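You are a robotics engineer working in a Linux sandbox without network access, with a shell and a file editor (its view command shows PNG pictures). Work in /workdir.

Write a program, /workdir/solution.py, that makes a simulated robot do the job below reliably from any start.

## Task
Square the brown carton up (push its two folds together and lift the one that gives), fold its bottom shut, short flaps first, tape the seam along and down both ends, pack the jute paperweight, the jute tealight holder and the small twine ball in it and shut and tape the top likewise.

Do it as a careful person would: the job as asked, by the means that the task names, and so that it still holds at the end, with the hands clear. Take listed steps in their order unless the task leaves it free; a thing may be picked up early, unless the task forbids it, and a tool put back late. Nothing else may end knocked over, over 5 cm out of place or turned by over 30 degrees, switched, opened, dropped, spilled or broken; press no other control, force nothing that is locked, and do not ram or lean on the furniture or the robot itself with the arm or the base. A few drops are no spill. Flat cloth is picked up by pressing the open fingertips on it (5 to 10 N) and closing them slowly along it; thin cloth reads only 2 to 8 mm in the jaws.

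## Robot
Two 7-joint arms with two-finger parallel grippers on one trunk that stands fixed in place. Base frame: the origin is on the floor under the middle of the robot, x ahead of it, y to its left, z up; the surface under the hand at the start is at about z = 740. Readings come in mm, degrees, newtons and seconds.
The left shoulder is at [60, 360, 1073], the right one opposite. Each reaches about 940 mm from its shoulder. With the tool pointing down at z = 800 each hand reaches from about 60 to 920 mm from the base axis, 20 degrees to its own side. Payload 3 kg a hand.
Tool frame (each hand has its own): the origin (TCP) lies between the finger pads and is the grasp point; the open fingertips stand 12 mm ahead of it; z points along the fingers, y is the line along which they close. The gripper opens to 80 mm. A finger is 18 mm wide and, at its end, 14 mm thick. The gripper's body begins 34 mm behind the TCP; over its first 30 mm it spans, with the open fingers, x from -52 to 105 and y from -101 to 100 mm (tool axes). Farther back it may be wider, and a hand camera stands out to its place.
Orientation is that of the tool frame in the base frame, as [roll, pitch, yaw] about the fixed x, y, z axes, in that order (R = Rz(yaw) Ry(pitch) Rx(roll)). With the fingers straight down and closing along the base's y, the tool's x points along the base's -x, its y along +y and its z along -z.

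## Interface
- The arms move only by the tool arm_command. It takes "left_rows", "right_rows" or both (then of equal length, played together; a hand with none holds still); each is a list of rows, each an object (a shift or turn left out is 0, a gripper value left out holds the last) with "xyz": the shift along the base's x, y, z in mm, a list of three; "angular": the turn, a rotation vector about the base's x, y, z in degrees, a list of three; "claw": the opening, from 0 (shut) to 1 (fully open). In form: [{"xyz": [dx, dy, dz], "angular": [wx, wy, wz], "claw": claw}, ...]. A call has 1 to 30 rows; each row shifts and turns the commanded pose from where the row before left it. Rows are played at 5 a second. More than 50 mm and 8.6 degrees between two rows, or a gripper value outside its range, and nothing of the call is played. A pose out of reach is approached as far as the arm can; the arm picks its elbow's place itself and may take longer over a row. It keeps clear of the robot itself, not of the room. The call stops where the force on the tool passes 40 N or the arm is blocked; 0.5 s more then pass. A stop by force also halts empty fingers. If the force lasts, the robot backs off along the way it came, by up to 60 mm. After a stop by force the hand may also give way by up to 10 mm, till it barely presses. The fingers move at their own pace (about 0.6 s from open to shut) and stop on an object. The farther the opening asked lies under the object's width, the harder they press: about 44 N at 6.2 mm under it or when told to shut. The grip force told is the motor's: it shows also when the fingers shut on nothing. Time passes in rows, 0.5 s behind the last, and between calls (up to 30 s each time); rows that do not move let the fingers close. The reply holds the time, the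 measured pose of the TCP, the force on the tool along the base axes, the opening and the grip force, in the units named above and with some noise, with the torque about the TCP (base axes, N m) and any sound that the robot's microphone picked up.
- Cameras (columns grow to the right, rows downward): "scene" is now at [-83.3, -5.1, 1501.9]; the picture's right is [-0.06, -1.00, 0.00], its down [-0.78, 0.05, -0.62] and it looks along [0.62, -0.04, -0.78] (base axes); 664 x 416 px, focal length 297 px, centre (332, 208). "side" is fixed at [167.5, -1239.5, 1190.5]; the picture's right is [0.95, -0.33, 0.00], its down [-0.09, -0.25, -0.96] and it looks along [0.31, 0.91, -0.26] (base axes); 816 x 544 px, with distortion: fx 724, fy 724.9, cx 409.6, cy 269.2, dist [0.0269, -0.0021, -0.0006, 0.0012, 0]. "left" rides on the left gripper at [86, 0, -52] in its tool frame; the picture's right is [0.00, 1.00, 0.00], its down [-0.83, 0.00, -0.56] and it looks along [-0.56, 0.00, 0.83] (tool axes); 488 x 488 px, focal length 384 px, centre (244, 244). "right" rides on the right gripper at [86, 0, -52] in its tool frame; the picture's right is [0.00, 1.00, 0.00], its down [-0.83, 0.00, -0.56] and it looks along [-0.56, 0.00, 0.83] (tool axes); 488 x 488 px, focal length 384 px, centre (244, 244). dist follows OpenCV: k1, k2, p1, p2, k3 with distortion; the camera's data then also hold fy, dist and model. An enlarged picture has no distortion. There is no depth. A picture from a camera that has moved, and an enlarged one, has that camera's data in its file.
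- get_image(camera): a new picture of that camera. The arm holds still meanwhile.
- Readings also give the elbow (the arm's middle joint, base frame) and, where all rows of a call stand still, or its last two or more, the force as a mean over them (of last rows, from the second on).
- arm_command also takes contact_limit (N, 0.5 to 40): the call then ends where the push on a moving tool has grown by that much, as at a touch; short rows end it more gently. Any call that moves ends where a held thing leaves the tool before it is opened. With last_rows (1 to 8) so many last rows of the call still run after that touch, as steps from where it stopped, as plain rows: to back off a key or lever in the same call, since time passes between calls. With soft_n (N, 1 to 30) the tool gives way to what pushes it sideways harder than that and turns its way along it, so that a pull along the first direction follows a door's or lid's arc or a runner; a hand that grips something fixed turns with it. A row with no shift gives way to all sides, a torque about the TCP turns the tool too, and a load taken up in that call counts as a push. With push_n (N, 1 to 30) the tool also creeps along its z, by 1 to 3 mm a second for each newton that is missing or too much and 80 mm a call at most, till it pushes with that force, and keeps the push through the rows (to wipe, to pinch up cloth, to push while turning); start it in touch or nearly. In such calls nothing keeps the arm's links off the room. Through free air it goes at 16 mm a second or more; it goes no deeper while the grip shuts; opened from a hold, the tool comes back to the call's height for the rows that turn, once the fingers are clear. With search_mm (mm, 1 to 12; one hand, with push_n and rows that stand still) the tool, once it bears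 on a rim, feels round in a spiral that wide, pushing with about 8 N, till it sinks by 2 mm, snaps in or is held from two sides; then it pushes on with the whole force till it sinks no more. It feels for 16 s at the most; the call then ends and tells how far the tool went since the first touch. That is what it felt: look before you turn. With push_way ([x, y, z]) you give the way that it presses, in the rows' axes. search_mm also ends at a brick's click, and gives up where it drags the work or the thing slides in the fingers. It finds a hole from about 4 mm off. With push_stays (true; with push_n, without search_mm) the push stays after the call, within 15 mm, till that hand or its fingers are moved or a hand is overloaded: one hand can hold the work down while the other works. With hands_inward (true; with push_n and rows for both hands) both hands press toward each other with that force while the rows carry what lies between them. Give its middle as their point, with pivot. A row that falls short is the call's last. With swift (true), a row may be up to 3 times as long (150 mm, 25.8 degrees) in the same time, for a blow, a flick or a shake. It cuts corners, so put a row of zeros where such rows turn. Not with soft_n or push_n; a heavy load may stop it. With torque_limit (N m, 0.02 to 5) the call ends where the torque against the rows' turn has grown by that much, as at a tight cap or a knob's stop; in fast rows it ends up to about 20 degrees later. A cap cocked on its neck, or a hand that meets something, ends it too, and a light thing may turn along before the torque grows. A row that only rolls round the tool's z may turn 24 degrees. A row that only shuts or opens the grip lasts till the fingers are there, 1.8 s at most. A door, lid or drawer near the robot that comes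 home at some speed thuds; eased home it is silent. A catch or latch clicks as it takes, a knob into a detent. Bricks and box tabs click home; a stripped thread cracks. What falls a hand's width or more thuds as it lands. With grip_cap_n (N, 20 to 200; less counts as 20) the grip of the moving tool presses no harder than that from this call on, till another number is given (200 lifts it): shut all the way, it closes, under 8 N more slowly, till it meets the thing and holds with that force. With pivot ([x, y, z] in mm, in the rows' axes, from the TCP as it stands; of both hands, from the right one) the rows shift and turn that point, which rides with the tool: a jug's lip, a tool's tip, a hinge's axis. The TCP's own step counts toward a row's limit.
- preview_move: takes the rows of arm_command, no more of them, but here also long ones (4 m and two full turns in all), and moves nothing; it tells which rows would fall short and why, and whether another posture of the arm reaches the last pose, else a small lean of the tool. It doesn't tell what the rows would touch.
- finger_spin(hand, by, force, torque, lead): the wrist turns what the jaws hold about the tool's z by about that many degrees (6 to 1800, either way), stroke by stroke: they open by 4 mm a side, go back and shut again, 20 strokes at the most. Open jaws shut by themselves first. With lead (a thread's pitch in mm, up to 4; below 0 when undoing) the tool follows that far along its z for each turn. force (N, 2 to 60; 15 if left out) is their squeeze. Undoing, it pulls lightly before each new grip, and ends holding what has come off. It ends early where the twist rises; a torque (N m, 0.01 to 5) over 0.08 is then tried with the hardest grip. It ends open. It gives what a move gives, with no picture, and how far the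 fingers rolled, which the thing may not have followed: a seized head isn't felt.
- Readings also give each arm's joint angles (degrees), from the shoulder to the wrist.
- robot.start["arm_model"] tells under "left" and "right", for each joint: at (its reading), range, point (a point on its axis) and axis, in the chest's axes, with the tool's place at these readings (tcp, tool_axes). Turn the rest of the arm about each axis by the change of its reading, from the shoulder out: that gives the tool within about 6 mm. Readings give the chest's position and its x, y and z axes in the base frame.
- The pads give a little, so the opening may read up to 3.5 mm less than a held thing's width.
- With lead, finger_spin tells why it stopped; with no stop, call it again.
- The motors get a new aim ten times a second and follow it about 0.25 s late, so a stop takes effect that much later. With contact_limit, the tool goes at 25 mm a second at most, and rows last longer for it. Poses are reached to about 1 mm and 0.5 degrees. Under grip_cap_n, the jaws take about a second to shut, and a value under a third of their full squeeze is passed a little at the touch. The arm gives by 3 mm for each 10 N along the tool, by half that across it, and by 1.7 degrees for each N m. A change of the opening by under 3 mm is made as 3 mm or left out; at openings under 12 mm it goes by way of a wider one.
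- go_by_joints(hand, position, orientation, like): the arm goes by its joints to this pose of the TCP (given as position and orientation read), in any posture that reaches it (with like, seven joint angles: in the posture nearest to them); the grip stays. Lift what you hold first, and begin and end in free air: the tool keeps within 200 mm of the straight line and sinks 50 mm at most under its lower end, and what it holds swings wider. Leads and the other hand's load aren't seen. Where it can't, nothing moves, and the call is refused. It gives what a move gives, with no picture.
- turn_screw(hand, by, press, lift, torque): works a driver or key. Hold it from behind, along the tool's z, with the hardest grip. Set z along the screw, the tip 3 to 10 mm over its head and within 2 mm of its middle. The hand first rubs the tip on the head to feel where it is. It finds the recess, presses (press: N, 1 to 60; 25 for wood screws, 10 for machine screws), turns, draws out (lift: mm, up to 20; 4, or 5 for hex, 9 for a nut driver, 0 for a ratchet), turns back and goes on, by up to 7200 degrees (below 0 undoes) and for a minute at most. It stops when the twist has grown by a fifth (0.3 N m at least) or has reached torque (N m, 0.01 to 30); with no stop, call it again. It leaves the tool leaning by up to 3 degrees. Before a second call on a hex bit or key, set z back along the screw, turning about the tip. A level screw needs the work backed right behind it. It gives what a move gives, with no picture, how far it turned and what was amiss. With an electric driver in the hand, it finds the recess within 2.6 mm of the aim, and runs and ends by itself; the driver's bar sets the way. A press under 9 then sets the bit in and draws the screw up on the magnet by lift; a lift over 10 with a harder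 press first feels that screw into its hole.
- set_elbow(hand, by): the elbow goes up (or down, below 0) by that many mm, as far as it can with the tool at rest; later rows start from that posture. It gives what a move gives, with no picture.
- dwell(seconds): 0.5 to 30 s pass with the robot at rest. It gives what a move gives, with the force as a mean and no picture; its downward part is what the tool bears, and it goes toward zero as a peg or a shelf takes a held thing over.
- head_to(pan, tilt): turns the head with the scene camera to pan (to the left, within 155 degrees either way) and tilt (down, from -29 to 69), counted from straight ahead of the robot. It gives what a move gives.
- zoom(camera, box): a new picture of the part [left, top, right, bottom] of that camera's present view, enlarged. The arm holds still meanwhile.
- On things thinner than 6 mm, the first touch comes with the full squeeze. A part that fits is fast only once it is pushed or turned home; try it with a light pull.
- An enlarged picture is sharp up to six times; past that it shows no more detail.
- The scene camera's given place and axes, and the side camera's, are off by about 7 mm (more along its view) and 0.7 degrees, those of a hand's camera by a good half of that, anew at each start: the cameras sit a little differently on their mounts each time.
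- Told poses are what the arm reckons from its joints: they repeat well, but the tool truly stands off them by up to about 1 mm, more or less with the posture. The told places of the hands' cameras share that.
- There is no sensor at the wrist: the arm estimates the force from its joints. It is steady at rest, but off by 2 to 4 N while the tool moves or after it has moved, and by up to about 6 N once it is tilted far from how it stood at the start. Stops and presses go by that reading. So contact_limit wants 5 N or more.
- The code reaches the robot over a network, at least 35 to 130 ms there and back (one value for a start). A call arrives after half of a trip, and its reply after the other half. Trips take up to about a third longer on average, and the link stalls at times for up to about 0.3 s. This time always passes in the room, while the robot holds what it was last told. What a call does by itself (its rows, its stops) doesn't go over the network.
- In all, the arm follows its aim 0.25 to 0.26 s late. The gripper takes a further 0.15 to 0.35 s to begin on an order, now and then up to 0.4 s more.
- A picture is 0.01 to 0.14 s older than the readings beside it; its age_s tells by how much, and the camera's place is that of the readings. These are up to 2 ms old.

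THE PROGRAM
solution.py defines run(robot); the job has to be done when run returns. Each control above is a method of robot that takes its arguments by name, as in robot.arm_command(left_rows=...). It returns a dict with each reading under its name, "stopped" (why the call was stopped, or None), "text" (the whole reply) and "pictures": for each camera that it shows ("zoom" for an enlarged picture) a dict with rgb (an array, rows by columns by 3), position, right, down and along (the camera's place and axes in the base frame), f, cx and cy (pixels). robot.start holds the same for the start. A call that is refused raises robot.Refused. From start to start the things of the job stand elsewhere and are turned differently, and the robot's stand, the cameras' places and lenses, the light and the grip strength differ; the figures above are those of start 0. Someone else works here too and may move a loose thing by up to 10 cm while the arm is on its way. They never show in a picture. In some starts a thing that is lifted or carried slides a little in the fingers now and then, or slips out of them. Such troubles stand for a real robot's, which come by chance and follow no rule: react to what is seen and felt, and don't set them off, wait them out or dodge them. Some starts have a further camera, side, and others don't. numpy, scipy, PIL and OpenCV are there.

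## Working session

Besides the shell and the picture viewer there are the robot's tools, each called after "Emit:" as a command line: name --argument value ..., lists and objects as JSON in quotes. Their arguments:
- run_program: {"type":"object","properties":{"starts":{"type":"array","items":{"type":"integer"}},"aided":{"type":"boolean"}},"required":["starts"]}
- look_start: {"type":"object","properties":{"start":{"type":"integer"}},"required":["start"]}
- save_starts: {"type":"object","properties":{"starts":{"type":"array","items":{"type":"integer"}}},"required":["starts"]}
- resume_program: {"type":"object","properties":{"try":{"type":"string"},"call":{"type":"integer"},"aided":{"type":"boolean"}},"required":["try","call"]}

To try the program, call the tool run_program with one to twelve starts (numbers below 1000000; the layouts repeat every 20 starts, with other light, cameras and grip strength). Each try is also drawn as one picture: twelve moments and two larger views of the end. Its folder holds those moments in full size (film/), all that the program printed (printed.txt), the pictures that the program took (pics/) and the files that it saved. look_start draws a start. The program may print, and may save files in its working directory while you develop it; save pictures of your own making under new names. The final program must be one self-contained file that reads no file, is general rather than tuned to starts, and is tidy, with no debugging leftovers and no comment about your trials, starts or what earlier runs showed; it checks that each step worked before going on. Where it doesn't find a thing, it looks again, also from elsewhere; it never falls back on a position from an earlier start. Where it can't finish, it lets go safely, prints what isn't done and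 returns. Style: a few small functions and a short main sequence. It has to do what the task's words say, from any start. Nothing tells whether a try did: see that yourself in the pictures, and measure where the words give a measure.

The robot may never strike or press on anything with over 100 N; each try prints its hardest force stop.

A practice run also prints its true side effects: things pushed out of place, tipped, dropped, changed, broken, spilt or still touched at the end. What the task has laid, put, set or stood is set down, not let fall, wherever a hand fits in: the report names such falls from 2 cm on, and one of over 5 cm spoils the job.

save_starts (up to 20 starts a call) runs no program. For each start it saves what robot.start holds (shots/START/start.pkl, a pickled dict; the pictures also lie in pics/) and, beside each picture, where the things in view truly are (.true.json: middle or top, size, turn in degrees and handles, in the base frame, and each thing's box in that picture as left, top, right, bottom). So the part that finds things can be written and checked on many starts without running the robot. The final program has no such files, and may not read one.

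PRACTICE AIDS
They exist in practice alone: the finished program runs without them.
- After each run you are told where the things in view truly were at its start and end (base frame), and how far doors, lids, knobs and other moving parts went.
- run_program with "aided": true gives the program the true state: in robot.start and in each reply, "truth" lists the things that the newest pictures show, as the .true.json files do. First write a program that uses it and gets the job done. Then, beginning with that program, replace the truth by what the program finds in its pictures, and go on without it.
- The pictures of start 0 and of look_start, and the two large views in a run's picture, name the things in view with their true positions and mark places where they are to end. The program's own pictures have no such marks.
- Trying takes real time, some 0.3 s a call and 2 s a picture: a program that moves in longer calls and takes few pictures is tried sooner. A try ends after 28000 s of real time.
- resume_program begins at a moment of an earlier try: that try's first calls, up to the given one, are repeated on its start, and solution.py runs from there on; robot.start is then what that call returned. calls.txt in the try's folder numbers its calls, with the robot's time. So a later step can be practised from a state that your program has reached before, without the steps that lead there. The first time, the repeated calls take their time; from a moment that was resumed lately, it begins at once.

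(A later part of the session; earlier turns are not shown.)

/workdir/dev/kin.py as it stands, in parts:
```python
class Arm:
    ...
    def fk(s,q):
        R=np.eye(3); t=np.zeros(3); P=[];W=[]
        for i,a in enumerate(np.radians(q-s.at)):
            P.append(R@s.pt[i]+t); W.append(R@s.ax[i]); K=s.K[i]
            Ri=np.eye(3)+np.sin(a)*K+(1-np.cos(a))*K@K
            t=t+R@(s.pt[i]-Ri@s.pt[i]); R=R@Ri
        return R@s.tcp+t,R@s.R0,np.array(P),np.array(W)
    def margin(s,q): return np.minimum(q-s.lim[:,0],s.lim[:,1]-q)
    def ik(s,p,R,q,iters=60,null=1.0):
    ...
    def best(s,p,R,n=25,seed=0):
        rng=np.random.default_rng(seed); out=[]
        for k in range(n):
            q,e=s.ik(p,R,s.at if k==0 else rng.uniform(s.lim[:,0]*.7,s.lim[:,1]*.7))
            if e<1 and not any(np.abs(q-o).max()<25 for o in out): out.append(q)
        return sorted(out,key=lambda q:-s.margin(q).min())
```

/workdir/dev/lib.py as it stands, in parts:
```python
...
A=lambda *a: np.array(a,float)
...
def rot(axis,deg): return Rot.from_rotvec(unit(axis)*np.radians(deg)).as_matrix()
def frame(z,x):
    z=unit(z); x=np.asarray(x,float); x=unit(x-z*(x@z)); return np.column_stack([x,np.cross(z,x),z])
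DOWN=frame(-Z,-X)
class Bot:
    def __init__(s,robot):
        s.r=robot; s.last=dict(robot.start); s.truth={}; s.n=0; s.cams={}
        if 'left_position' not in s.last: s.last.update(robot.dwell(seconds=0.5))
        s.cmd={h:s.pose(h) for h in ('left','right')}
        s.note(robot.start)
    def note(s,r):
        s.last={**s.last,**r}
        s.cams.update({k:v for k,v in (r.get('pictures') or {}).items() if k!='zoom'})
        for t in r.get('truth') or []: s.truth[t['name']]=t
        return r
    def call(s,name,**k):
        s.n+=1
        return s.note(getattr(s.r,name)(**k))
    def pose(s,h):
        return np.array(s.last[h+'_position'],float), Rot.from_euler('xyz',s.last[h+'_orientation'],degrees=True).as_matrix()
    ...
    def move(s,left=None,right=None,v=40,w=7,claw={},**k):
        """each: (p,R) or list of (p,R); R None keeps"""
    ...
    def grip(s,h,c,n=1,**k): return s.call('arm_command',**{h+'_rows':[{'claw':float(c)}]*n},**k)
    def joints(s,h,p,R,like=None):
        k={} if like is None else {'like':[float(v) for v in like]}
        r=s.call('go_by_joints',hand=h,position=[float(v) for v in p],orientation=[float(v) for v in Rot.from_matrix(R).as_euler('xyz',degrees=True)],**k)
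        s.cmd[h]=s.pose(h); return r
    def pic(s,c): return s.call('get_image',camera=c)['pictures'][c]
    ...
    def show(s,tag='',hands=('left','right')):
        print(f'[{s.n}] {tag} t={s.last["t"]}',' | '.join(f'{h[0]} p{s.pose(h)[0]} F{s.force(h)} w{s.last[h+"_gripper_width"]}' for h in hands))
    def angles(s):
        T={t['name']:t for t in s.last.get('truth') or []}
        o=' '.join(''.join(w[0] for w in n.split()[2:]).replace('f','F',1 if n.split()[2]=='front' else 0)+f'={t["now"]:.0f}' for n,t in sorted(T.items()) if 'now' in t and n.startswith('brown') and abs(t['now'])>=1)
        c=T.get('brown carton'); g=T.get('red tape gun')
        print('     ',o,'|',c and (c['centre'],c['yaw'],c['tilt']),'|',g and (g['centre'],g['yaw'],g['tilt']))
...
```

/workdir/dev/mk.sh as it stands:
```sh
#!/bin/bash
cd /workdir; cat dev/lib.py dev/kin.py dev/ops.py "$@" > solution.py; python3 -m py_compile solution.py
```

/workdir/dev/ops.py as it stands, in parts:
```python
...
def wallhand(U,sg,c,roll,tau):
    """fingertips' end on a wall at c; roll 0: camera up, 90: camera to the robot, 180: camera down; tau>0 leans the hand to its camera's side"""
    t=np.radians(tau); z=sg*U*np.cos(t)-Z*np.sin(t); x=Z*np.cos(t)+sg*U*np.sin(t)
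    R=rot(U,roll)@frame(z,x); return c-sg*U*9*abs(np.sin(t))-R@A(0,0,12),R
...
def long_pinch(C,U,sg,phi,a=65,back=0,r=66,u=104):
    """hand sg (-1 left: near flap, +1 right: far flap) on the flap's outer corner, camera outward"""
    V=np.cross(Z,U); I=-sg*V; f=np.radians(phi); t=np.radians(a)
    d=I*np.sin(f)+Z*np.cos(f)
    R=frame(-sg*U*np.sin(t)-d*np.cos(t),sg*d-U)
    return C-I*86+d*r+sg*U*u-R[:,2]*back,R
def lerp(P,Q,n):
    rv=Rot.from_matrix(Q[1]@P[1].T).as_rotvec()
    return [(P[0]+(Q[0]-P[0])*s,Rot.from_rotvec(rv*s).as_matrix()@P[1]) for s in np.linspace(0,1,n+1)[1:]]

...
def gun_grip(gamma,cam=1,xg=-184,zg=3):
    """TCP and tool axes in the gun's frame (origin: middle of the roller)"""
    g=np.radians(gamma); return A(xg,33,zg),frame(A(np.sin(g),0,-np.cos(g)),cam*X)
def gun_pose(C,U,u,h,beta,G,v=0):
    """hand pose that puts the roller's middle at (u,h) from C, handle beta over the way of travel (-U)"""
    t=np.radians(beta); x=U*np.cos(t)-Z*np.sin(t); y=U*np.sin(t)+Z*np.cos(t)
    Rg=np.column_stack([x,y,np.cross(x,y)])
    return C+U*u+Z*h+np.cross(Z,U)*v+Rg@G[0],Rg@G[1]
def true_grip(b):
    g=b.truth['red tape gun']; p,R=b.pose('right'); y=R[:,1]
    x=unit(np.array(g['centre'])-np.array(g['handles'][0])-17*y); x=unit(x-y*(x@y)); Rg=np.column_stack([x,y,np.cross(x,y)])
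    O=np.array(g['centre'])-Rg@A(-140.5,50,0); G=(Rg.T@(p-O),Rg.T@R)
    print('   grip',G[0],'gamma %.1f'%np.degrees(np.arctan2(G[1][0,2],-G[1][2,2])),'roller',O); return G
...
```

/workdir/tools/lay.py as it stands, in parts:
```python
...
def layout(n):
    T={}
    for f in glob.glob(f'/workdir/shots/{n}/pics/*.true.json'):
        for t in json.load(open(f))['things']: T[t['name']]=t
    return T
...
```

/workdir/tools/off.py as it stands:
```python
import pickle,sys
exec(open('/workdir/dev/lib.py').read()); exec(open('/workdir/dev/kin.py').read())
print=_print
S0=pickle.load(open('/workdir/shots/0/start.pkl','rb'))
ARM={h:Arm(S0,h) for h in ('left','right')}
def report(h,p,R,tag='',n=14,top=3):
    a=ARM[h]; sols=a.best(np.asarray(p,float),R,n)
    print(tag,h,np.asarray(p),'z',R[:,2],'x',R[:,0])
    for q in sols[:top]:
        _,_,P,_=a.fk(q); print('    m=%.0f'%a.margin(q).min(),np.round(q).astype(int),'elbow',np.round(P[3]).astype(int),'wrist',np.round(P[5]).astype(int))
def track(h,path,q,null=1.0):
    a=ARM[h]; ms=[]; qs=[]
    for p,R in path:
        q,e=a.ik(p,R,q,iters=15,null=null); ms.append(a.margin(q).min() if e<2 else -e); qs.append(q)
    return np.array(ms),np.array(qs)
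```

View /workdir/view/a.png

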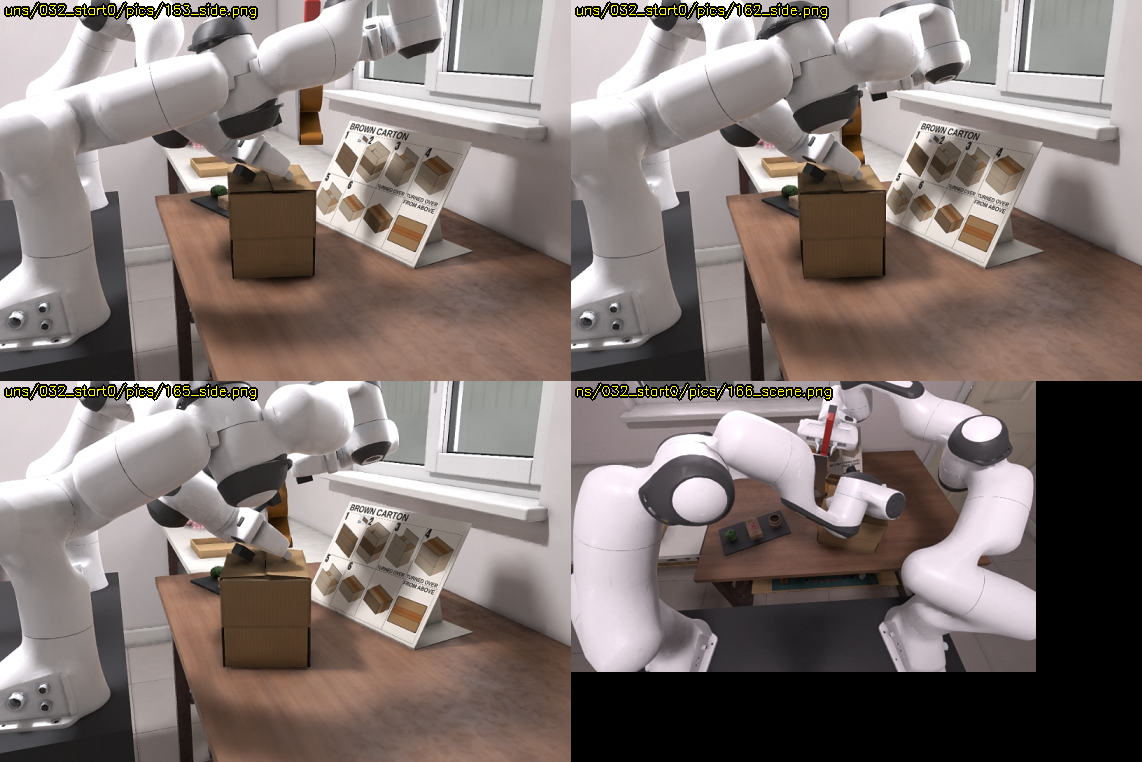

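```bash
cd /workdir
cat > tools/caps.py <<'EOF'
exec(open('/workdir/tools/off.py').read()); exec(open('/workdir/dev/ops.py').read())
def caps(h,q):
    p,R,P,W=ARM[h].fk(np.array(q,float)); T=lambda *v:p+R@A(*v)
    return [('upper',P[1],P[3],68),('fore',P[3],P[5],62),('wrist',P[5],T(0,0,-215),58),('flange',T(0,0,-240),T(0,0,-125),50),
            ('body',T(0,-70,-70),T(0,70,-70),38),('cam',T(30,0,-75),T(95,0,-60),20),('fing',T(0,-45,-10),T(0,45,-10),20)]
def segd(a,b,c,d):
    u=b-a; v=d-c; w=a-c; A_=u@u; B=u@v; C_=v@v; D=u@w; E=v@w; den=A_*C_-B*B
    s=np.clip((B*E-C_*D)/den,0,1) if den>1e-6 else 0.; t=np.clip((B*s+E)/max(C_,1e-9),0,1); s=np.clip((B*t-D)/max(A_,1e-9),0,1)
    return np.linalg.norm(w+u*s-v*t)
def clear(c1,c2):
    return min((segd(a,b,c,d)-r-s,n,m) for n,a,b,r in c1 for m,c,d,s in c2)
def guncaps(pose,G):
    Rg=pose[1]@G[1].T; O=pose[0]-Rg@G[0]; T=lambda *v:O+Rg@A(*v)
    return [('roller',T(0,0,-14),T(0,0,14),16),('roll',T(-105,60,0),T(-105,61,0),56),('plate',T(-15,10,0),T(-168,25,0),26),('handle',T(-168,33,0),T(-285,33,0),20)]
EOF
cat > /tmp/t.py <<'EOF'
exec(open('/workdir/tools/caps.py').read())
p,R,P,W=ARM['right'].fk(ARM['right'].at); print(P,p)
print(clear(caps('left',[40.3,11.4,26.1,115,-68.4,66.8,-62.2]),caps('right',[5.8,47.3,22.4,66.3,38,124.6,46.4])))
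print(clear(caps('left',[103.3, 45.4, -48.7, 99.4, -33.1, 42.7, -74.1]),caps('right',[5.8,47.3,22.4,66.3,38,124.6,46.4])))
L=caps('left',[45.8, 37.2, 21.3, 94.1, -77.4, 68.1, -56.9])
for q in ([-11.9, 73.9, 82.3, 27.2, 5.5, 149.3, 81.8],[-10.1, 73.9, 81.8, 27.5, 5.7, 147.1, 81.9],[-32.5, 65.6, 78.8, 78.1, 7.4, 120.2, 69.5]): print(clear(L,caps('right',q)))
EOF
python3 /tmp/t.py; cat tools/lay.py
```

```text
[[  60.  -360.1 1073. ]
 [  60.  -360.1 1073. ]
 [ -15.8 -368.2 1379.7]
 [  62.9 -353.4 1399.5]
 [ 422.3 -290.1 1254.5]
 [ 422.3 -290.1 1254.5]
 [ 509.  -275.3 1147.4]] [ 509.  -275.3 1047.4]
(np.float64(14.226706077992247), 'wrist', 'upper')
(np.float64(-0.10541549662514171), 'flange', 'upper')
(np.float64(-16.23250313768564), 'flange', 'upper')
(np.float64(-22.970261808084615), 'flange', 'upper')
(np.float64(39.09778398257522), 'cam', 'fing')
import json,glob,numpy as np
def layout(n):
    T={}
    for f in glob.glob(f'/workdir/shots/{n}/pics/*.true.json'):
        for t in json.load(open(f))['things']: T[t['name']]=t
    return T
if __name__=='__main__':
    for n in range(20):
        T=layout(n); f=lambda k:(T[k]['centre'][:2],T[k]['yaw']) if k in T else None
        bw=T.get('brown carton back wall'); 
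        print(n,'carton',f('brown carton'),'bw',bw and bw['centre'][:2],'gun',f('red tape gun'),'board',f('project board'),'leaf',f('carton leaflet'))
```

```bash
cd /workdir && python3 tools/lay.py | cut -c1-200; cat > /tmp/t.py <<'EOF'
exec(open('/workdir/tools/caps.py').read()); exec(open('/workdir/tools/lay.py').read().split('if __name__')[0])
for n in range(20):
    T=layout(n); g=T.get('red tape gun')
    if not g: print(n,'none'); continue
    Rg=rot(Z,g['yaw']); O=np.array(g['centre'],float)-Rg@A(-140.5,50,0); O[2]=769
    out=[]
    for ga,cam in ((30,1),(14,-1)):
        G=gun_grip(ga,cam,-184,4); s=ARM['right'].best(O+Rg@G[0],Rg@G[1],n=10)
        out.append((round(ARM['right'].margin(s[0]).min()),np.round(s[0]).astype(int).tolist()) if s else None)
    print(n,(O+Rg@G[0])[:2],g['yaw'],out)
EOF
python3 /tmp/t.py
```

```text
0 carton ([547.0, -151.0], -83.0) bw [568.0, -319.0] gun None board ([496.0, 182.0], 20.0) leaf None
1 carton None bw [420.0, -260.0] gun ([450.0, -479.0], 0.0) board ([431.0, 269.0], -32.0) leaf ([715.0, -145.0], -90.0)
2 carton None bw [368.0, -210.0] gun None board ([471.0, 290.0], -45.0) leaf ([683.0, -95.0], -89.0)
3 carton ([470.0, -240.0], -90.0) bw [470.0, -410.0] gun None board ([505.0, 95.0], -153.0) leaf None
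4 carton ([570.0, -190.0], -90.0) bw [570.0, -360.0] gun ([600.0, -579.0], 0.0) board ([720.0, 152.0], 34.0) leaf ([865.0, -245.0], -90.0)
5 carton ([637.0, -209.0], -89.0) bw [640.0, -379.0] gun None board ([703.0, 113.0], -158.0) leaf None
6 carton None bw [473.0, -352.0] gun None board ([419.0, 121.0], -8.0) leaf None
7 carton ([470.0, -140.0], -90.0) bw [470.0, -310.0] gun ([500.0, -530.0], 0.0) board ([566.0, 148.0], 98.0) leaf ([765.0, -195.0], -90.0)
8 carton ([660.0, -217.0], -61.0) bw [742.0, -366.0] gun None board ([751.0, 112.0], 35.0) leaf None
9 carton ([547.0, -174.0], -72.0) bw [600.0, -335.0] gun None board ([628.0, 199.0], -84.0) leaf None
10 carton ([678.0, -224.0], -71.0) bw [732.0, -385.0] gun ([702.0, -570.0], -10.0) board ([644.0, 161.0], -171.0) leaf None
11 carton ([467.0, -126.0], -107.0) bw [415.0, -288.0] gun None board ([470.0, 232.0], -141.0) leaf ([787.0, -114.0], -100.0)
12 carton None bw [420.0, -310.0] gun None board ([551.0, 145.0], -92.0) leaf ([715.0, -195.0], -90.0)
13 carton None bw [537.0, -351.0] gun None board ([645.0, 162.0], 138.0) leaf None
14 carton ([520.0, -90.0], -90.0) bw [520.0, -260.0] gun ([550.0, -479.0], 0.0) board ([578.0, 245.0], 76.0) leaf ([815.0, -145.0], -90.0)
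15 carton None bw [420.0, -310.0] gun ([450.0, -529.0], 0.0) board ([489.0, 153.0], 97.0) leaf ([715.0, -195.0], -90.0)
16 carton None bw [442.0, -320.0] gun None board ([619.0, 150.0], 123.0) leaf None
17 carton ([484.0, -201.0], -85.0) bw [497.0, -370.0] gun None board ([631.0, 126.0], -72.0) leaf None
18 carton ([503.0, -152.0], -88.0) bw [508.0, -321.0] gun None board ([526.0, 142.0], 110.0) leaf None
19 carton ([561.0, -79.0], -95.0) bw [548.0, -248.0] gun None board ([667.0, 205.0], 102.0) leaf ([822.0, -151.0], -101.0)
0 none
1 [ 406.5 -496. ] 0.0 [(22, [-111, 53, 57, 152, -142, 22, -109]), (12, [-59, 25, 41, 162, 38, -18, -60])]
2 none
3 none
4 [ 556.5 -596. ] 0.0 [(37, [-78, 49, 38, 121, -113, 4, -122]), (48, [-75, 43, 40, 126, -67, 18, 19])]
5 none
6 none
7 [ 456.5 -547. ] 0.0 [(32, [71, -58, -123, 142, -129, 22, -125]), (32, [-75, 32, 33, 142, -86, 6, 38])]
8 none
9 none
10 [ 656.2 -579.2] -10.0 [(35, [-78, 64, 53, 111, -107, 25, -124]), (50, [-59, 49, 36, 111, -59, 23, 28])]
11 none
12 none
13 none
14 [ 506.5 -496. ] 0.0 [(31, [-89, 50, 53, 137, -133, 18, -103]), (35, [-69, 35, 37, 139, -85, 12, 45])]
15 [ 406.5 -546. ] 0.0 [(27, [-114, 53, 55, 147, -137, 17, -119]), (18, [-66, 28, 45, 154, 62, -15, -89])]
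16 none
17 none
18 none
19 none
```

```bash
cd /workdir && cat > /tmp/t.py <<'EOF'
exec(open('/workdir/tools/caps.py').read())
import sys
def path(C,U,G,b1=84):
    gp=lambda u,h,be: gun_pose(C,-U,-u,h,be,G)
    W=[gp(-175,60,b1),gp(-165,-52,b1),gp(-127,-52,b1),gp(-127,10,b1),gp(-90,10,b1),gp(0,10,65),gp(127,10,45),gp(127,-50,45),gp(137,-50,70)]
    out=[W[0]]
    for a,b in zip(W,W[1:]): out+=lerp(a,b,3)
    return out
for ga,cam in ((30,1),(14,-1)):
  G=gun_grip(ga,cam,-184,4)
  for az in (270,255):
    U=rot(Z,az)@X
    for x,y in ((390,-150),(390,-250),(480,-200),(560,-200),(600,-200),(600,-280),(640,-280)):
      row=[]
      for z in (927,845):
        P=path(A(x,y,z),U,G); best=(-999,)
        for q in ARM['right'].best(*P[2*3],n=6)[:2]:
            m0,q0=track('right',P[6::-1],q); m,qs=track('right',P[6:],q)
            mm=min(m.min(),m0.min())
            if mm>best[0]: best=(round(mm),np.round(q).astype(int).tolist(),np.round(qs[-4]).astype(int).tolist())
        row.append(best)
      print(ga,az,x,y,row[0],row[1][0]); sys.stdout.flush()
EOF
python3 /tmp/t.py
```

```text
30 270 390 -150 (5, [-6, 25, 44, 101, 23, 106, -144], [-86, 57, 85, 119, -9, 118, -175]) 9
30 270 390 -250 (-8, [-10, 14, 36, 111, 21, 111, -157], [-90, 62, 85, 110, -17, 129, -179]) 11
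30 270 480 -200 (30, [-4, 35, 37, 84, 16, 116, -146], [-70, 62, 77, 94, -13, 129, -178]) 27
30 270 560 -200 (-39, [6, 53, 30, 51, 13, 130, -143], [-52, 66, 68, 67, -14, 138, -180]) -9
30 270 600 -200 (-999,) -999
30 270 600 -280 (-54, [6, 65, 27, 27, 9, 145, -148], [-32, 67, 40, 34, -12, 153, -202]) -24
30 270 640 -280 (-999,) -999
30 255 390 -150 (-22, [30, 18, -4, 102, 40, 107, -148], [48, -2, -66, 135, 18, 113, -209]) -26
30 255 390 -250 (-61, [-14, 14, 34, 111, 28, 106, -150], [-71, 8, 42, 126, 7, 117, -209]) 3
30 255 480 -200 (13, [-7, 34, 35, 86, 24, 109, -140], [-90, 54, 81, 115, -4, 114, -175]) 25
30 255 560 -200 (-42, [9, 51, 14, 52, 30, 125, -139], [-73, 55, 72, 96, -3, 118, -175]) -16
30 255 600 -200 (-999,) -999
30 255 600 -280 (-999,) -37
30 255 640 -280 (-999,) -999
14 270 390 -150 (44, [-9, 38, 49, 95, 24, 115, 43], [-40, 23, 35, 113, 1, 128, -32]) 54
14 270 390 -250 (42, [11, 22, 13, 103, 27, 125, 21], [-21, 22, 5, 108, -8, 130, -50]) 51
14 270 480 -200 (33, [10, 42, 18, 73, 29, 132, 33], [-29, 37, 24, 86, -3, 139, -34]) 43
14 270 560 -200 (-999,) -999
14 270 600 -200 (-999,) -999
14 270 600 -280 (-999,) -999
14 270 640 -280 (-999,) -999
14 255 390 -150 (46, [13, 27, 14, 97, 43, 116, 36], [-17, 8, 3, 128, 13, 123, -36]) 45
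14 255 390 -250 (45, [7, 21, 9, 104, 36, 121, 27], [-23, 13, -1, 121, 1, 126, -45]) 50
14 255 480 -200 (43, [-11, 47, 41, 77, 26, 119, 48], [-45, 27, 31, 106, 7, 129, -26]) 48
14 255 560 -200 (-999,) -999
14 255 600 -200 (-999,) -999
14 255 600 -280 (-999,) -999
14 255 640 -280 (-999,) -999
```

```bash
cd /workdir && cat > /tmp/t.py <<'EOF'
exec(open('/workdir/tools/caps.py').read())
import sys
def path(C,D,G,b1=84):
    gp=lambda u,h,be: gun_pose(C,-D,-u,h,be,G)
    W=[gp(-175,60,b1),gp(-165,-52,b1),gp(-127,-52,b1),gp(-127,10,b1),gp(-90,10,b1),gp(0,10,65),gp(127,10,45),gp(127,-50,45),gp(137,-50,70)]
    out=[W[0]]
    for a,b in zip(W,W[1:]): out+=lerp(a,b,3)
    return out
G=gun_grip(14,-1,-182,4)
for az in (90,):
    D=rot(Z,az)@X
    for x,y in ((500,-150),(520,-220),(560,-200),(600,-200),(600,-280),(640,-220)):
      for z in (927,845):
        P=path(A(x,y,z),D,G); res=[]
        for q in ARM['right'].best(*P[2*3],n=12)[:4]:
            m0,q0=track('right',P[6::-1],q); m,qs=track('right',P[6:],q)
            res.append((round(min(m.min(),m0.min())),np.round(q).astype(int).tolist(),np.round(qs[-4]).astype(int).tolist(),np.round(caps('right',qs[-4])[0][2]).tolist()))
        print(az,x,y,z,sorted(res)[::-1][:2]); sys.stdout.flush()
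EOF
python3 /tmp/t.py
```

```text
90 500 -150 927 [(8, [-118, 51, 122, 166, -150, 49, -66], [-58, -35, 110, 123, -78, 43, -89], [16.0, -146.0, 1315.0]), (6, [30, -31, -22, 163, -153, 35, -37], [45, 15, 16, 123, -100, 73, -89], [156.0, -230.0, 1357.0])]
90 500 -150 845 [(-35, [35, -17, -25, 165, -161, 49, -23], [52, 25, 10, 122, -103, 74, -80], [177.0, -189.0, 1326.0]), (-36, [3, -16, 11, 165, -161, 46, -13], [40, 26, 22, 122, -106, 79, -81], [198.0, -202.0, 1323.0])]
90 520 -220 927 [(4, [-121, 60, 109, 162, -158, 41, -77], [-57, -26, 105, 131, -92, 45, -82], [40.0, -183.0, 1347.0]), (3, [56, -52, -66, 161, -160, 38, -67], [57, 8, -4, 132, -104, 65, -85], [132.0, -257.0, 1374.0])]
90 520 -220 845 []
90 560 -200 927 [(4, [-111, 53, 107, 156, -158, 43, -71], [-66, -35, 109, 123, -88, 37, -84], [49.0, -145.0, 1318.0]), (3, [60, -36, -62, 154, -161, 37, -52], [68, 14, -18, 124, -103, 60, -86], [142.0, -226.0, 1359.0])]
90 560 -200 845 []
90 600 -200 927 [(4, [-103, 50, 101, 149, -158, 43, -70], [-73, -39, 111, 118, -88, 33, -84], [71.0, -126.0, 1301.0]), (3, [76, -45, -77, 148, -159, 41, -64], [76, 20, -31, 118, -102, 53, -86], [144.0, -200.0, 1345.0])]
90 600 -200 845 []
90 600 -280 927 [(6, [-80, -39, 75, 147, 158, 41, 47], [-71, -76, 106, 111, 132, -15, 87], [34.0, -39.0, 1125.0]), (4, [-109, 67, 95, 146, -161, 36, -89], [-71, -30, 106, 127, -105, 35, -74], [79.0, -167.0, 1335.0])]
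90 600 -280 845 []
90 640 -220 927 [(3, [84, -51, -85, 141, -160, 40, -71], [82, 26, -44, 115, -102, 44, -84], [144.0, -178.0, 1331.0]), (3, [-84, -55, 86, 140, 161, 37, 63], [-85, -71, 116, 89, 132, -27, 78], [107.0, -45.0, 1144.0])]
90 640 -220 845 []
```

```bash
cd /workdir
cat > tools/ortho.py <<'EOF'
import pickle,numpy as np,cv2,sys
def ortho(cam,z=740,x0=150,x1=1050,y0=-800,y1=500,s=.4):
    xs=np.arange(x1,x0,-1/s); ys=np.arange(y1,y0,-1/s); P=np.stack(np.broadcast_arrays(xs[:,None],ys[None],z),-1)-cam['position']
    d=P@cam['along']; u=cam['cx']+cam['f']*(P@cam['right'])/d; v=cam['cy']+cam['f']*(P@cam['down'])/d
    im=cv2.remap(np.ascontiguousarray(cam['rgb']),u.astype('f4'),v.astype('f4'),cv2.INTER_LINEAR)
    for x in range(200,1001,100): cv2.line(im,(0,int((x1-x)*s)),(8,int((x1-x)*s)),(255,255,0)); cv2.putText(im,str(x),(10,int((x1-x)*s)+4),0,.35,(255,255,0))
    for y in range(-600,500,200): cv2.putText(im,str(y),(int((y1-y)*s)-10,im.shape[0]-4),0,.35,(255,255,0))
    return im
if __name__=='__main__':
    ims=[]
    for n in sys.argv[2:]:
        im=ortho(pickle.load(open(f'/workdir/shots/{n}/start.pkl','rb'))['pictures']['scene']); cv2.putText(im,n,(480,20),0,.7,(0,255,0),2); ims.append(im)
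    c=int(sys.argv[1]); ims+=[ims[0]*0]*(-len(ims)%c)
    cv2.imwrite('/workdir/view/a.png',np.vstack([np.hstack(ims[i:i+c]) for i in range(0,len(ims),c)])[...,::-1])
EOF
python3 tools/ortho.py 3 5 8 9 10 13 2
```

```text
(no output)
```

View /workdir/view/a.png

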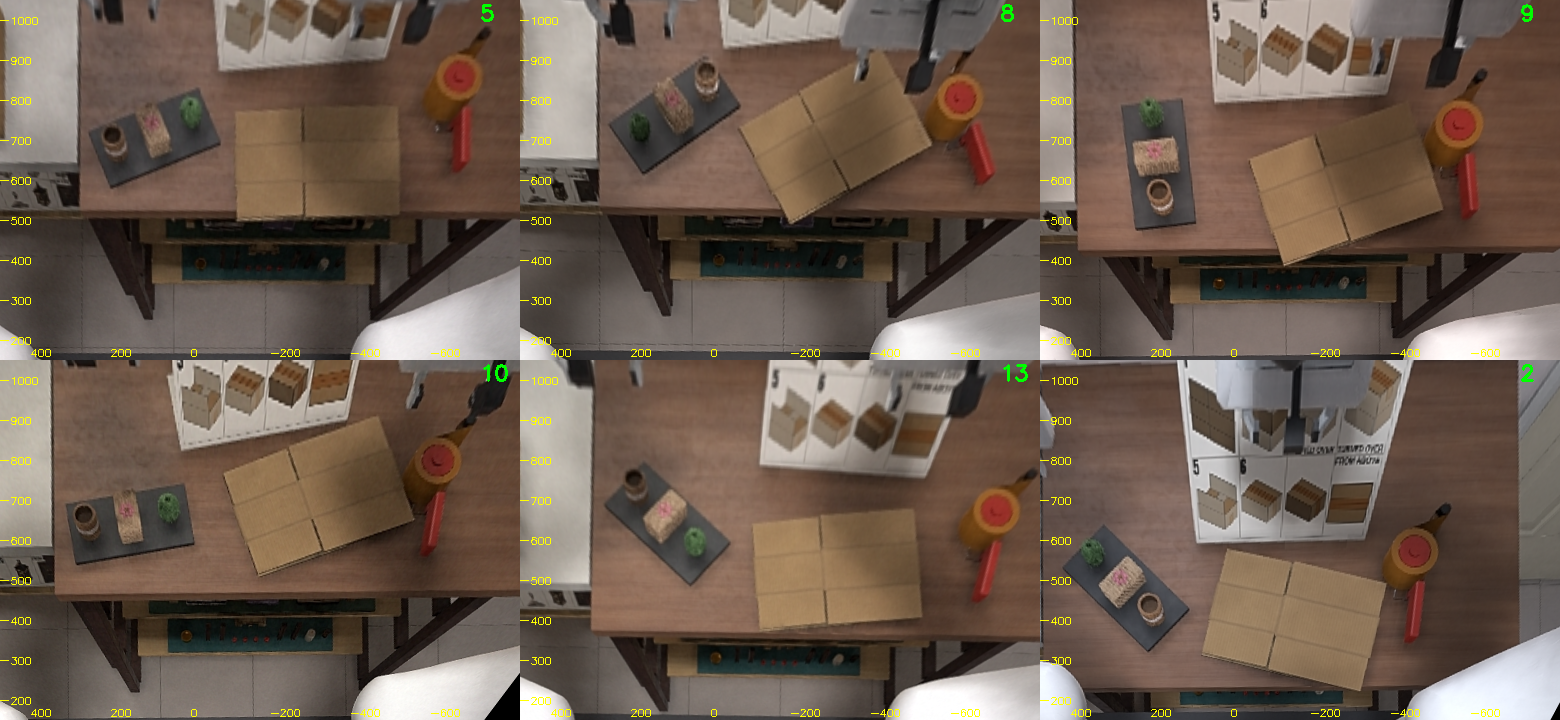

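```bash
cd /workdir
cat > /tmp/t.py <<'EOF'
exec(open('/workdir/tools/caps.py').read())
import sys
def reach(h,p,R):
    """spare length of the arm (mm)"""
    S=A(60,360 if h=='left' else -360,1073); F=p-R[:,2]*207; d=F-S; z=R[:,2]
    lat=np.linalg.norm(d-z*(d@z)); return 719-np.hypot(d@z,lat-88)
G=gun_grip(14,-1,-182,4)
print('az x y | tape  | shortL pinchL flipL28 flipL45 | pinchR | overhang edge')
for y in (-210,-270):
 for az in (270,255,240,225,210,195,180):
  U=rot(Z,az)@X; V=np.cross(Z,U)
  def f(x):
    return min(reach('right',*gun_pose(A(x,y,z),-U,-u,h,be,G)) for z in (927,845) for u,h,be in ((-160,30,80),(-150,-52,80),(-127,10,80),(0,10,60)))
  x=400
  while f(x+5)>15: x+=5
  C=A(x,y,927)
  sL=reach('left',C-U*192+V*22+Z*74,DOWN); pL=reach('left',*long_pinch(C,U,-1,0,back=40)); pL2=reach('left',*long_pinch(C,U,-1,75,back=40)); pR=reach('right',*long_pinch(C,U,1,0,back=40))
  fl=[min(reach('left',*wallhand(U,1,C-U*123+Z*h,r,t)) for r,h in ((0,0),(90,0),(180,-50))) for t in (-28,28)]
  print(az,x,y,'short %.0f pinch %.0f %.0f R %.0f flip'%(sL,pL,pL2,pR),np.round(fl),'edge for no overhang %.0f'%(x-123.5*abs(U[0])-88.5*abs(V[0])))
EOF
python3 /tmp/t.py
```

```text
az x y | tape  | shortL pinchL flipL28 flipL45 | pinchR | overhang edge
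270 515 -210 short 181 pinch 352 212 R 232 flip [179. 207.] edge for no overhang 426
255 520 -210 short 132 pinch 289 118 R 310 flip [ 83. 135.] edge for no overhang 403
240 535 -210 short 72 pinch 191 10 R 382 flip [-23.  43.] edge for no overhang 397
225 560 -210 short 3 pinch 74 -103 R 442 flip [-134.  -61.] edge for no overhang 410
210 595 -210 short -71 pinch -54 -217 R 477 flip [-244. -171.] edge for no overhang 444
195 635 -210 short -142 pinch -179 -322 R 476 flip [-346. -277.] edge for no overhang 493
180 685 -210 short -212 pinch -302 -418 R 450 flip [-438. -381.] edge for no overhang 562
270 535 -270 short 129 pinch 298 168 R 190 flip [135. 164.] edge for no overhang 446
255 535 -270 short 85 pinch 245 80 R 269 flip [46. 98.] edge for no overhang 418
240 545 -270 short 29 pinch 157 -22 R 345 flip [-56.  11.] edge for no overhang 407
225 565 -270 short -36 pinch 46 -132 R 414 flip [-163.  -88.] edge for no overhang 415
210 595 -270 short -106 pinch -76 -243 R 463 flip [-272. -195.] edge for no overhang 444
195 630 -270 short -173 pinch -198 -347 R 482 flip [-371. -299.] edge for no overhang 488
180 680 -270 short -244 pinch -323 -446 R 458 flip [-467. -405.] edge for no overhang 556
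```

```bash
cd /workdir
cat > /tmp/t.py <<'EOF'
exec(open('/workdir/tools/caps.py').read())
import sys
G=gun_grip(14,-1,-182,4)
def hold(C,U,u,v,az,tilt,cam,h=0):
    V=np.cross(Z,U); a=np.radians(az); t=np.radians(tilt); F=V*np.cos(a)+U*np.sin(a)
    R=frame(F*np.sin(t)-Z*np.cos(t),Z*cam)
    return C+U*u+V*v+Z*(h+1.5)+R[:,0]*9*cam-R[:,2]*12,R
places=[(390,-200,270),(450,-200,270),(525,-250,270),(600,-200,180),(650,-200,180)]
RQ={}
for x,y,az in places:
  for z in (927,845):
    U=rot(Z,az)@X; C=A(x,y,z); gp=lambda u,h,be: gun_pose(C,-U,-u,h,be,G)
    q=A(5,35,20,80,25,125,35) if az==270 else A(-20,40,10,80,60,100,0)
    W=[gp(-127,-52,84),gp(-127,10,84),gp(-95,10,84),gp(0,10,70),gp(60,10,55),gp(127,10,45),gp(127,-50,45)]
    q,e=ARM['right'].ik(*W[0],q); m,qs=track('right',W,q); RQ[x,z]=[caps('right',q)+guncaps(w,G) for q,w in zip(qs,W)]
    print(x,z,np.round(m),np.round(qs[0]),np.round(qs[-1]))
for haz,tilt,cam in ((30,55,1),(15,55,1),(45,45,1),(30,40,-1),(45,35,-1),(60,35,-1)):
  out=[]
  for x,y,az in places:
    o=[]
    for z in (927,845):
      U=rot(Z,az)@X; C=A(x,y,z); PA=hold(C,U,55,0,haz,tilt,cam); PB=hold(C,U,0,-62,haz,tilt,cam)
      best=(-99,)
      for q in ARM['left'].best(*PA,n=8)[:3]:
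        m,qs=track('left',[hold(C,U,55,0,haz,tilt,cam,70),PA,PB],q)
        cl=min(clear(caps('left',qs[0]),RQ[x,z][0]),*[clear(caps('left',qs[1]),r) for r in RQ[x,z][:3]]); cb=min(clear(caps('left',qs[2]),r) for r in RQ[x,z][2:])
        if m.min()>best[0]: best=(round(m.min()),round(cl[0]),cl[1]+'/'+cl[2],round(cb[0]),cb[1]+'/'+cb[2],np.round(q).astype(int).tolist())
      o.append(best)
    print(haz,tilt,cam,x,o[0],o[1][:5]); sys.stdout.flush()
EOF
python3 /tmp/t.py
```

```text
390 927 [57. 51. 50. 45. 43. 42. 50.] [  5.  27.  25.  99.  29. 122.  29.] [-26.  21.  16. 111.  -3. 129. -42.]
390 845 [65. 59. 58. 55. 54. 52. 59.] [  9.  33.  21. 101.  26. 114.  24.] [-21.  29.  11. 112.  -3. 120. -43.]
450 927 [52. 46. 45. 42. 39. 37. 44.] [  5.  37.  24.  84.  27. 127.  33.] [-29.  32.  22.  95.  -3. 135. -37.]
450 845 [57. 53. 52. 50. 49. 46. 53.] [  9.  42.  20.  86.  24. 121.  27.] [-22.  38.  14.  97.  -3. 126. -40.]
525 927 [40. 35. 34. 32. 29. 23. 31.] [  3.  50.  24.  62.  22. 139.  34.] [-29.  50.  25.  66. -10. 148. -36.]
525 845 [45. 41. 41. 40. 38. 34. 39.] [  7.  54.  18.  65.  20. 133.  27.] [-23.  54.  14.  68.  -9. 140. -42.]
600 927 [67. 62. 64. 44. 22.  4.  3.] [-11.  32.  10.  92.  73.  80.  52.] [-13. -28.   7. 171.  88.  83.  -9.]
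600 845 [60. 65. 71. 42. 21.  4.  6.] [-10.  39.  10.  92.  74.  78.  45.] [-15.  -8.   9. 168.  91.  81. -26.]
650 927 [57. 56. 60. 53. 31. 13. 12.] [-9. 42.  9. 77. 72. 81. 57.] [-13. -18.   8. 162.  89.  81. -10.]
650 845 [51. 56. 62. 52. 30. 12. 14.] [-9. 48.  9. 77. 72. 80. 51.] [-15.  -1.  10. 160.  91.  79. -24.]
30 55 1 390 (48, 3, 'fore/roll', -11, 'cam/roll', [48, 27, 18, 111, -106, 33, -58]) (44, 5, 'fore/plate', -11, 'cam/roll')
30 55 1 450 (53, 0, 'fore/roll', -11, 'cam/roll', [46, 30, 13, 105, -106, 28, -61]) (40, 4, 'fore/plate', -11, 'cam/roll')
30 55 1 525 (54, -7, 'wrist/fore', -11, 'cam/roll', [53, 43, 2, 85, -91, 20, -75]) (45, -4, 'fore/roll', -11, 'cam/roll')
30 55 1 600 (49, 5, 'body/plate', -11, 'cam/roll', [30, 42, 12, 86, 57, 60, 64]) (48, 5, 'body/plate', -11, 'cam/roll')
30 55 1 650 (46, 5, 'body/plate', -11, 'cam/roll', [30, 50, 9, 72, 54, 66, 68]) (38, 5, 'body/plate', -11, 'cam/roll')
15 55 1 390 (51, 21, 'body/plate', -11, 'cam/roll', [51, 29, 20, 108, -92, 48, -58]) (53, 21, 'body/plate', -11, 'cam/roll')
15 55 1 450 (55, 19, 'flange/upper', -11, 'cam/roll', [50, 32, 14, 103, -92, 42, -62]) (55, 21, 'body/plate', -11, 'cam/roll')
15 55 1 525 (55, -34, 'flange/upper', -11, 'cam/roll', [52, 44, 10, 83, -85, 39, -74]) (45, 5, 'flange/upper', -11, 'cam/roll')
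15 55 1 600 (47, 21, 'body/plate', -11, 'cam/roll', [31, 36, 13, 96, 68, 45, 65]) (54, 21, 'body/plate', -11, 'cam/roll')
15 55 1 650 (44, 21, 'body/plate', -11, 'cam/roll', [31, 43, 10, 85, 64, 49, 69]) (46, 21, 'body/plate', -11, 'cam/roll')
45 45 1 390 (49, -48, 'fore/plate', -17, 'cam/roll', [10, 41, 57, 111, -107, 34, -87]) (41, -55, 'fore/plate', -17, 'cam/roll')
45 45 1 450 (54, -52, 'fore/roll', -17, 'cam/roll', [10, 45, 53, 104, -105, 30, -94]) (40, -51, 'fore/plate', -17, 'cam/roll')
45 45 1 525 (47, -49, 'fore/roll', -17, 'cam/roll', [20, 54, 45, 84, -92, 27, -111]) (41, -53, 'fore/roll', -17, 'cam/roll')
45 45 1 600 (48, -5, 'body/body', -17, 'cam/roll', [33, 47, 9, 73, 41, 71, 67]) (43, -5, 'body/body', -17, 'cam/roll')
45 45 1 650 (34, -5, 'body/body', -17, 'cam/roll', [32, 58, 8, 53, 38, 80, 71]) (27, -5, 'body/body', -17, 'cam/roll')
30 40 -1 390 (44, 11, 'body/plate', 5, 'body/plate', [-56, -54, 117, 111, 57, 16, 4]) (34, 11, 'body/plate', 5, 'body/plate')
30 40 -1 450 (41, 0, 'wrist/fore', 5, 'body/plate', [-64, -58, 118, 104, 64, 19, -4]) (32, 11, 'body/plate', 5, 'body/plate')
30 40 -1 525 (39, -60, 'wrist/fore', 5, 'body/plate', [52, 43, 4, 84, -52, 23, 67]) (33, -29, 'wrist/fore', 5, 'body/plate')
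30 40 -1 600 (58, 11, 'body/plate', 5, 'body/plate', [29, 40, 17, 86, 36, 52, -101]) (50, 11, 'body/plate', 5, 'body/plate')
30 40 -1 650 (48, 11, 'body/plate', 5, 'body/plate', [27, 48, 18, 72, 31, 58, -98]) (41, 11, 'body/plate', 5, 'body/plate')
45 35 -1 390 (46, -7, 'body/body', -16, 'body/plate', [-57, -53, 116, 109, 76, 25, -27]) (37, -7, 'body/body', -16, 'body/plate')
45 35 -1 450 (43, -14, 'wrist/fore', -16, 'body/plate', [-66, -56, 117, 103, 78, 28, -31]) (35, -7, 'body/body', -16, 'body/plate')
45 35 -1 525 (45, -63, 'wrist/fore', -16, 'body/plate', [43, 44, 13, 85, -38, 20, 37]) (36, -44, 'wrist/fore', -16, 'body/plate')
45 35 -1 600 (52, -7, 'body/body', -16, 'body/plate', [30, 46, 17, 75, 25, 65, -105]) (46, -7, 'body/body', -16, 'body/plate')
45 35 -1 650 (39, -7, 'body/body', -16, 'body/plate', [29, 56, 17, 57, 22, 74, -103]) (34, -7, 'body/body', -16, 'body/plate')
60 35 -1 390 (48, -13, 'body/body', -24, 'body/plate', [-58, -51, 115, 109, 88, 31, -52]) (40, -13, 'body/body', -24, 'body/plate')
60 35 -1 450 (45, -14, 'wrist/fore', -24, 'body/plate', [-68, -54, 117, 103, 88, 35, -55]) (41, -71, 'fore/roll', -40, 'fore/roll')
60 35 -1 525 (40, -55, 'wrist/fore', -24, 'body/plate', [38, 45, 19, 87, -24, 17, 9]) (38, -53, 'fore/roll', -24, 'body/plate')
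60 35 -1 600 (44, -13, 'body/body', -24, 'body/plate', [31, 53, 17, 60, 20, 80, -113]) (38, -13, 'body/body', -24, 'body/plate')
60 35 -1 650 (-99,) (-99,)
```

```bash
cd /workdir && cat >> dev/ops.py <<'EOF'
def rest_pose(C,U,phi,h=0,u=-30,r=32,az=18,tilt=60):
    """left hand, shut, from the near left, on the near long flap folded by phi; h: gap over it"""
    V=np.cross(Z,U); a=np.radians(az); t=np.radians(tilt); f=np.radians(phi); F=V*np.cos(a)+U*np.sin(a)
    R=frame(F*np.sin(t)-Z*np.cos(t),Z)
    return C+U*u+V*(r*np.sin(f)-86)+Z*(r*np.cos(f)+h+1.5)+R[:,0]*9-R[:,2]*12,R
EOF
cat > /tmp/t.py <<'EOF'
exec(open('/workdir/tools/caps.py').read())
import sys
G=gun_grip(14,-1,-182,4)
places=[(390,-200,270),(450,-200,270),(525,-250,270),(630,-200,180),(660,-200,180)]
RQ={}
for x,y,az in places:
  for z in (927,845):
    U=rot(Z,az)@X; C=A(x,y,z); gp=lambda u,h,be: gun_pose(C,-U,-u,h,be,G)
    q=A(5,35,20,80,25,125,35) if az==270 else A(-20,40,10,80,60,100,0)
    W=[gp(-127,-52,84),gp(-127,10,84),gp(-95,10,84),gp(0,10,70),gp(60,10,55),gp(127,10,45),gp(127,-50,45)]
    q,e=ARM['right'].ik(*W[0],q); m,qs=track('right',W,q); RQ[x,z]=[caps('right',q) for q,w in zip(qs,W)]
for haz,tilt,u in ((18,60,-30),(18,60,-60),(10,55,-60)):
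  for x,y,az in places:
    o=[]
    for z in (927,845):
      U=rot(Z,az)@X; C=A(x,y,z); PB=rest_pose(C,U,90,u=u,az=haz,tilt=tilt)
      best=(-99,)
      for q in ARM['left'].best(*PB,n=8)[:3]:
        m,qs=track('left',[rest_pose(C,U,40,40,u=u,az=haz,tilt=tilt),PB],q)
        cb=min(clear(caps('left',qs[1]),r) for r in RQ[x,z])
        if m.min()>best[0]: best=(round(m.min()),round(cb[0]),cb[1]+'/'+cb[2],np.round(q).astype(int).tolist())
      o.append(best)
    print(haz,tilt,u,x,o[0],o[1]); sys.stdout.flush()
EOF
python3 /tmp/t.py
```

```text
18 60 -30 390 (43, 60, 'cam/fing', [-48, -31, 113, 129, -86, 21, -41]) (44, 60, 'cam/fing', [52, 26, 20, 127, -111, 53, -34])
18 60 -30 450 (47, 60, 'cam/fing', [46, 18, 19, 125, -107, 45, -45]) (48, 60, 'cam/fing', [52, 28, 13, 122, -115, 47, -35])
18 60 -30 525 (59, 60, 'cam/fing', [49, 28, 12, 109, -106, 39, -52]) (52, 60, 'cam/fing', [53, 37, 7, 106, -112, 41, -43])
18 60 -30 630 (49, 60, 'cam/fing', [23, 49, 9, 74, 62, 62, 66]) (41, 60, 'cam/fing', [23, 58, 10, 71, 63, 59, 61])
18 60 -30 660 (44, 60, 'cam/fing', [23, 56, 8, 64, 60, 65, 70]) (35, 60, 'cam/fing', [23, 64, 9, 60, 61, 63, 65])
18 60 -60 390 (38, 44, 'cam/fing', [-44, -27, 110, 134, -92, 22, -37]) (40, 44, 'cam/fing', [-53, -41, 119, 129, -99, 18, -19])
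18 60 -60 450 (42, 44, 'cam/fing', [26, 16, 38, 131, -111, 47, -44]) (43, 44, 'cam/fing', [51, 25, 13, 127, -117, 47, -32])
18 60 -60 525 (54, 44, 'cam/fing', [40, 25, 19, 114, -110, 41, -50]) (48, 44, 'cam/fing', [52, 34, 7, 111, -116, 40, -39])
18 60 -60 630 (44, 44, 'cam/fing', [23, 56, 8, 64, 60, 65, 70]) (35, 44, 'cam/fing', [23, 64, 9, 60, 61, 63, 65])
18 60 -60 660 (35, 44, 'cam/fing', [23, 64, 8, 48, 57, 70, 75]) (25, 44, 'cam/fing', [23, 74, 10, 42, 56, 68, 72])
10 55 -60 390 (41, 36, 'cam/fing', [27, 15, 45, 132, -94, 54, -47]) (42, 36, 'cam/fing', [49, 24, 22, 129, -101, 53, -37])
10 55 -60 450 (45, 36, 'cam/fing', [25, 18, 40, 128, -99, 51, -50]) (46, 36, 'cam/fing', [49, 26, 15, 125, -104, 47, -39])
10 55 -60 525 (60, 36, 'cam/fing', [47, 26, 13, 112, -94, 42, -57]) (61, 36, 'cam/fing', [50, 35, 9, 109, -101, 42, -47])
10 55 -60 630 (42, 36, 'cam/fing', [27, 50, 6, 72, 62, 55, 73]) (41, 36, 'cam/fing', [26, 58, 7, 69, 63, 52, 68])
10 55 -60 660 (39, 36, 'cam/fing', [26, 57, 4, 61, 60, 59, 77]) (34, 36, 'cam/fing', [26, 65, 6, 57, 60, 56, 73])
```

```bash
cd /workdir && cat > dev/e24.py <<'EOF'
def run(robot):
    b=Bot(robot)
    J=lambda:print(b.last['left_joint angles'],b.last['right_joint angles'])
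    C=A(496.4,-203,927); U=rot(Z,-104)@X; V=np.cross(Z,U)
    G=gun_grip(13.5,-1,-181.4,2.3); gp=lambda u,h,be,v=0: gun_pose(C,-U,-u,h,be,G,-v)
    rp=lambda *a,**k: rest_pose(C,U,*a,**k)
    b.grip('left',0)
    b.joints('left',A(380,0,1090),rp(0)[1],like=[45,0,19,135,-107,45,-45]); J()
    b.move(left=rp(48,50)); b.move(left=[rp(48,5)]+[rp(p) for p in (50,60,70,80,90)],v=10); b.show(); b.angles(); J()
    b.move(left=rp(90,-8),v=3); b.call('dwell',seconds=.5); b.show('hold'); b.angles()
    b.move(right=gp(230,90,60)); b.move(right=[gp(60,85,80,10),gp(-160,80,84,10)]); J()
    b.move(right=[gp(-165,20,84),gp(-160,-52,84)]); J(); b.show(); true_grip(b); b.angles()
    for u in (-136,-127):
        b.move(right=gp(u,-52,84),v=8); b.call('dwell',seconds=.5); b.show(u); b.angles()
    true_grip(b)
    b.move(right=gp(-127,-4,84),v=6); b.show('up'); b.angles(); true_grip(b); b.pic('side')
    b.move(right=[gp(-142,10,84),gp(-142,75,84,10),gp(-110,75,84,12)],v=20); b.show('over'); b.angles(); b.pic('side'); b.pic('left')
    b.move(right=[gp(-110,45,84,6),gp(-110,14,84)],v=8); b.show('down'); b.angles()
    b.move(right=gp(-110,9,84),v=3); b.show('down'); b.angles(); true_grip(b)
    b.move(right=gp(0,9,70),v=8); b.show('top'); b.angles(); true_grip(b); b.pic('side'); b.pic('left'); J()
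EOF
dev/mk.sh dev/e24.py
```

```text
(no output)
```

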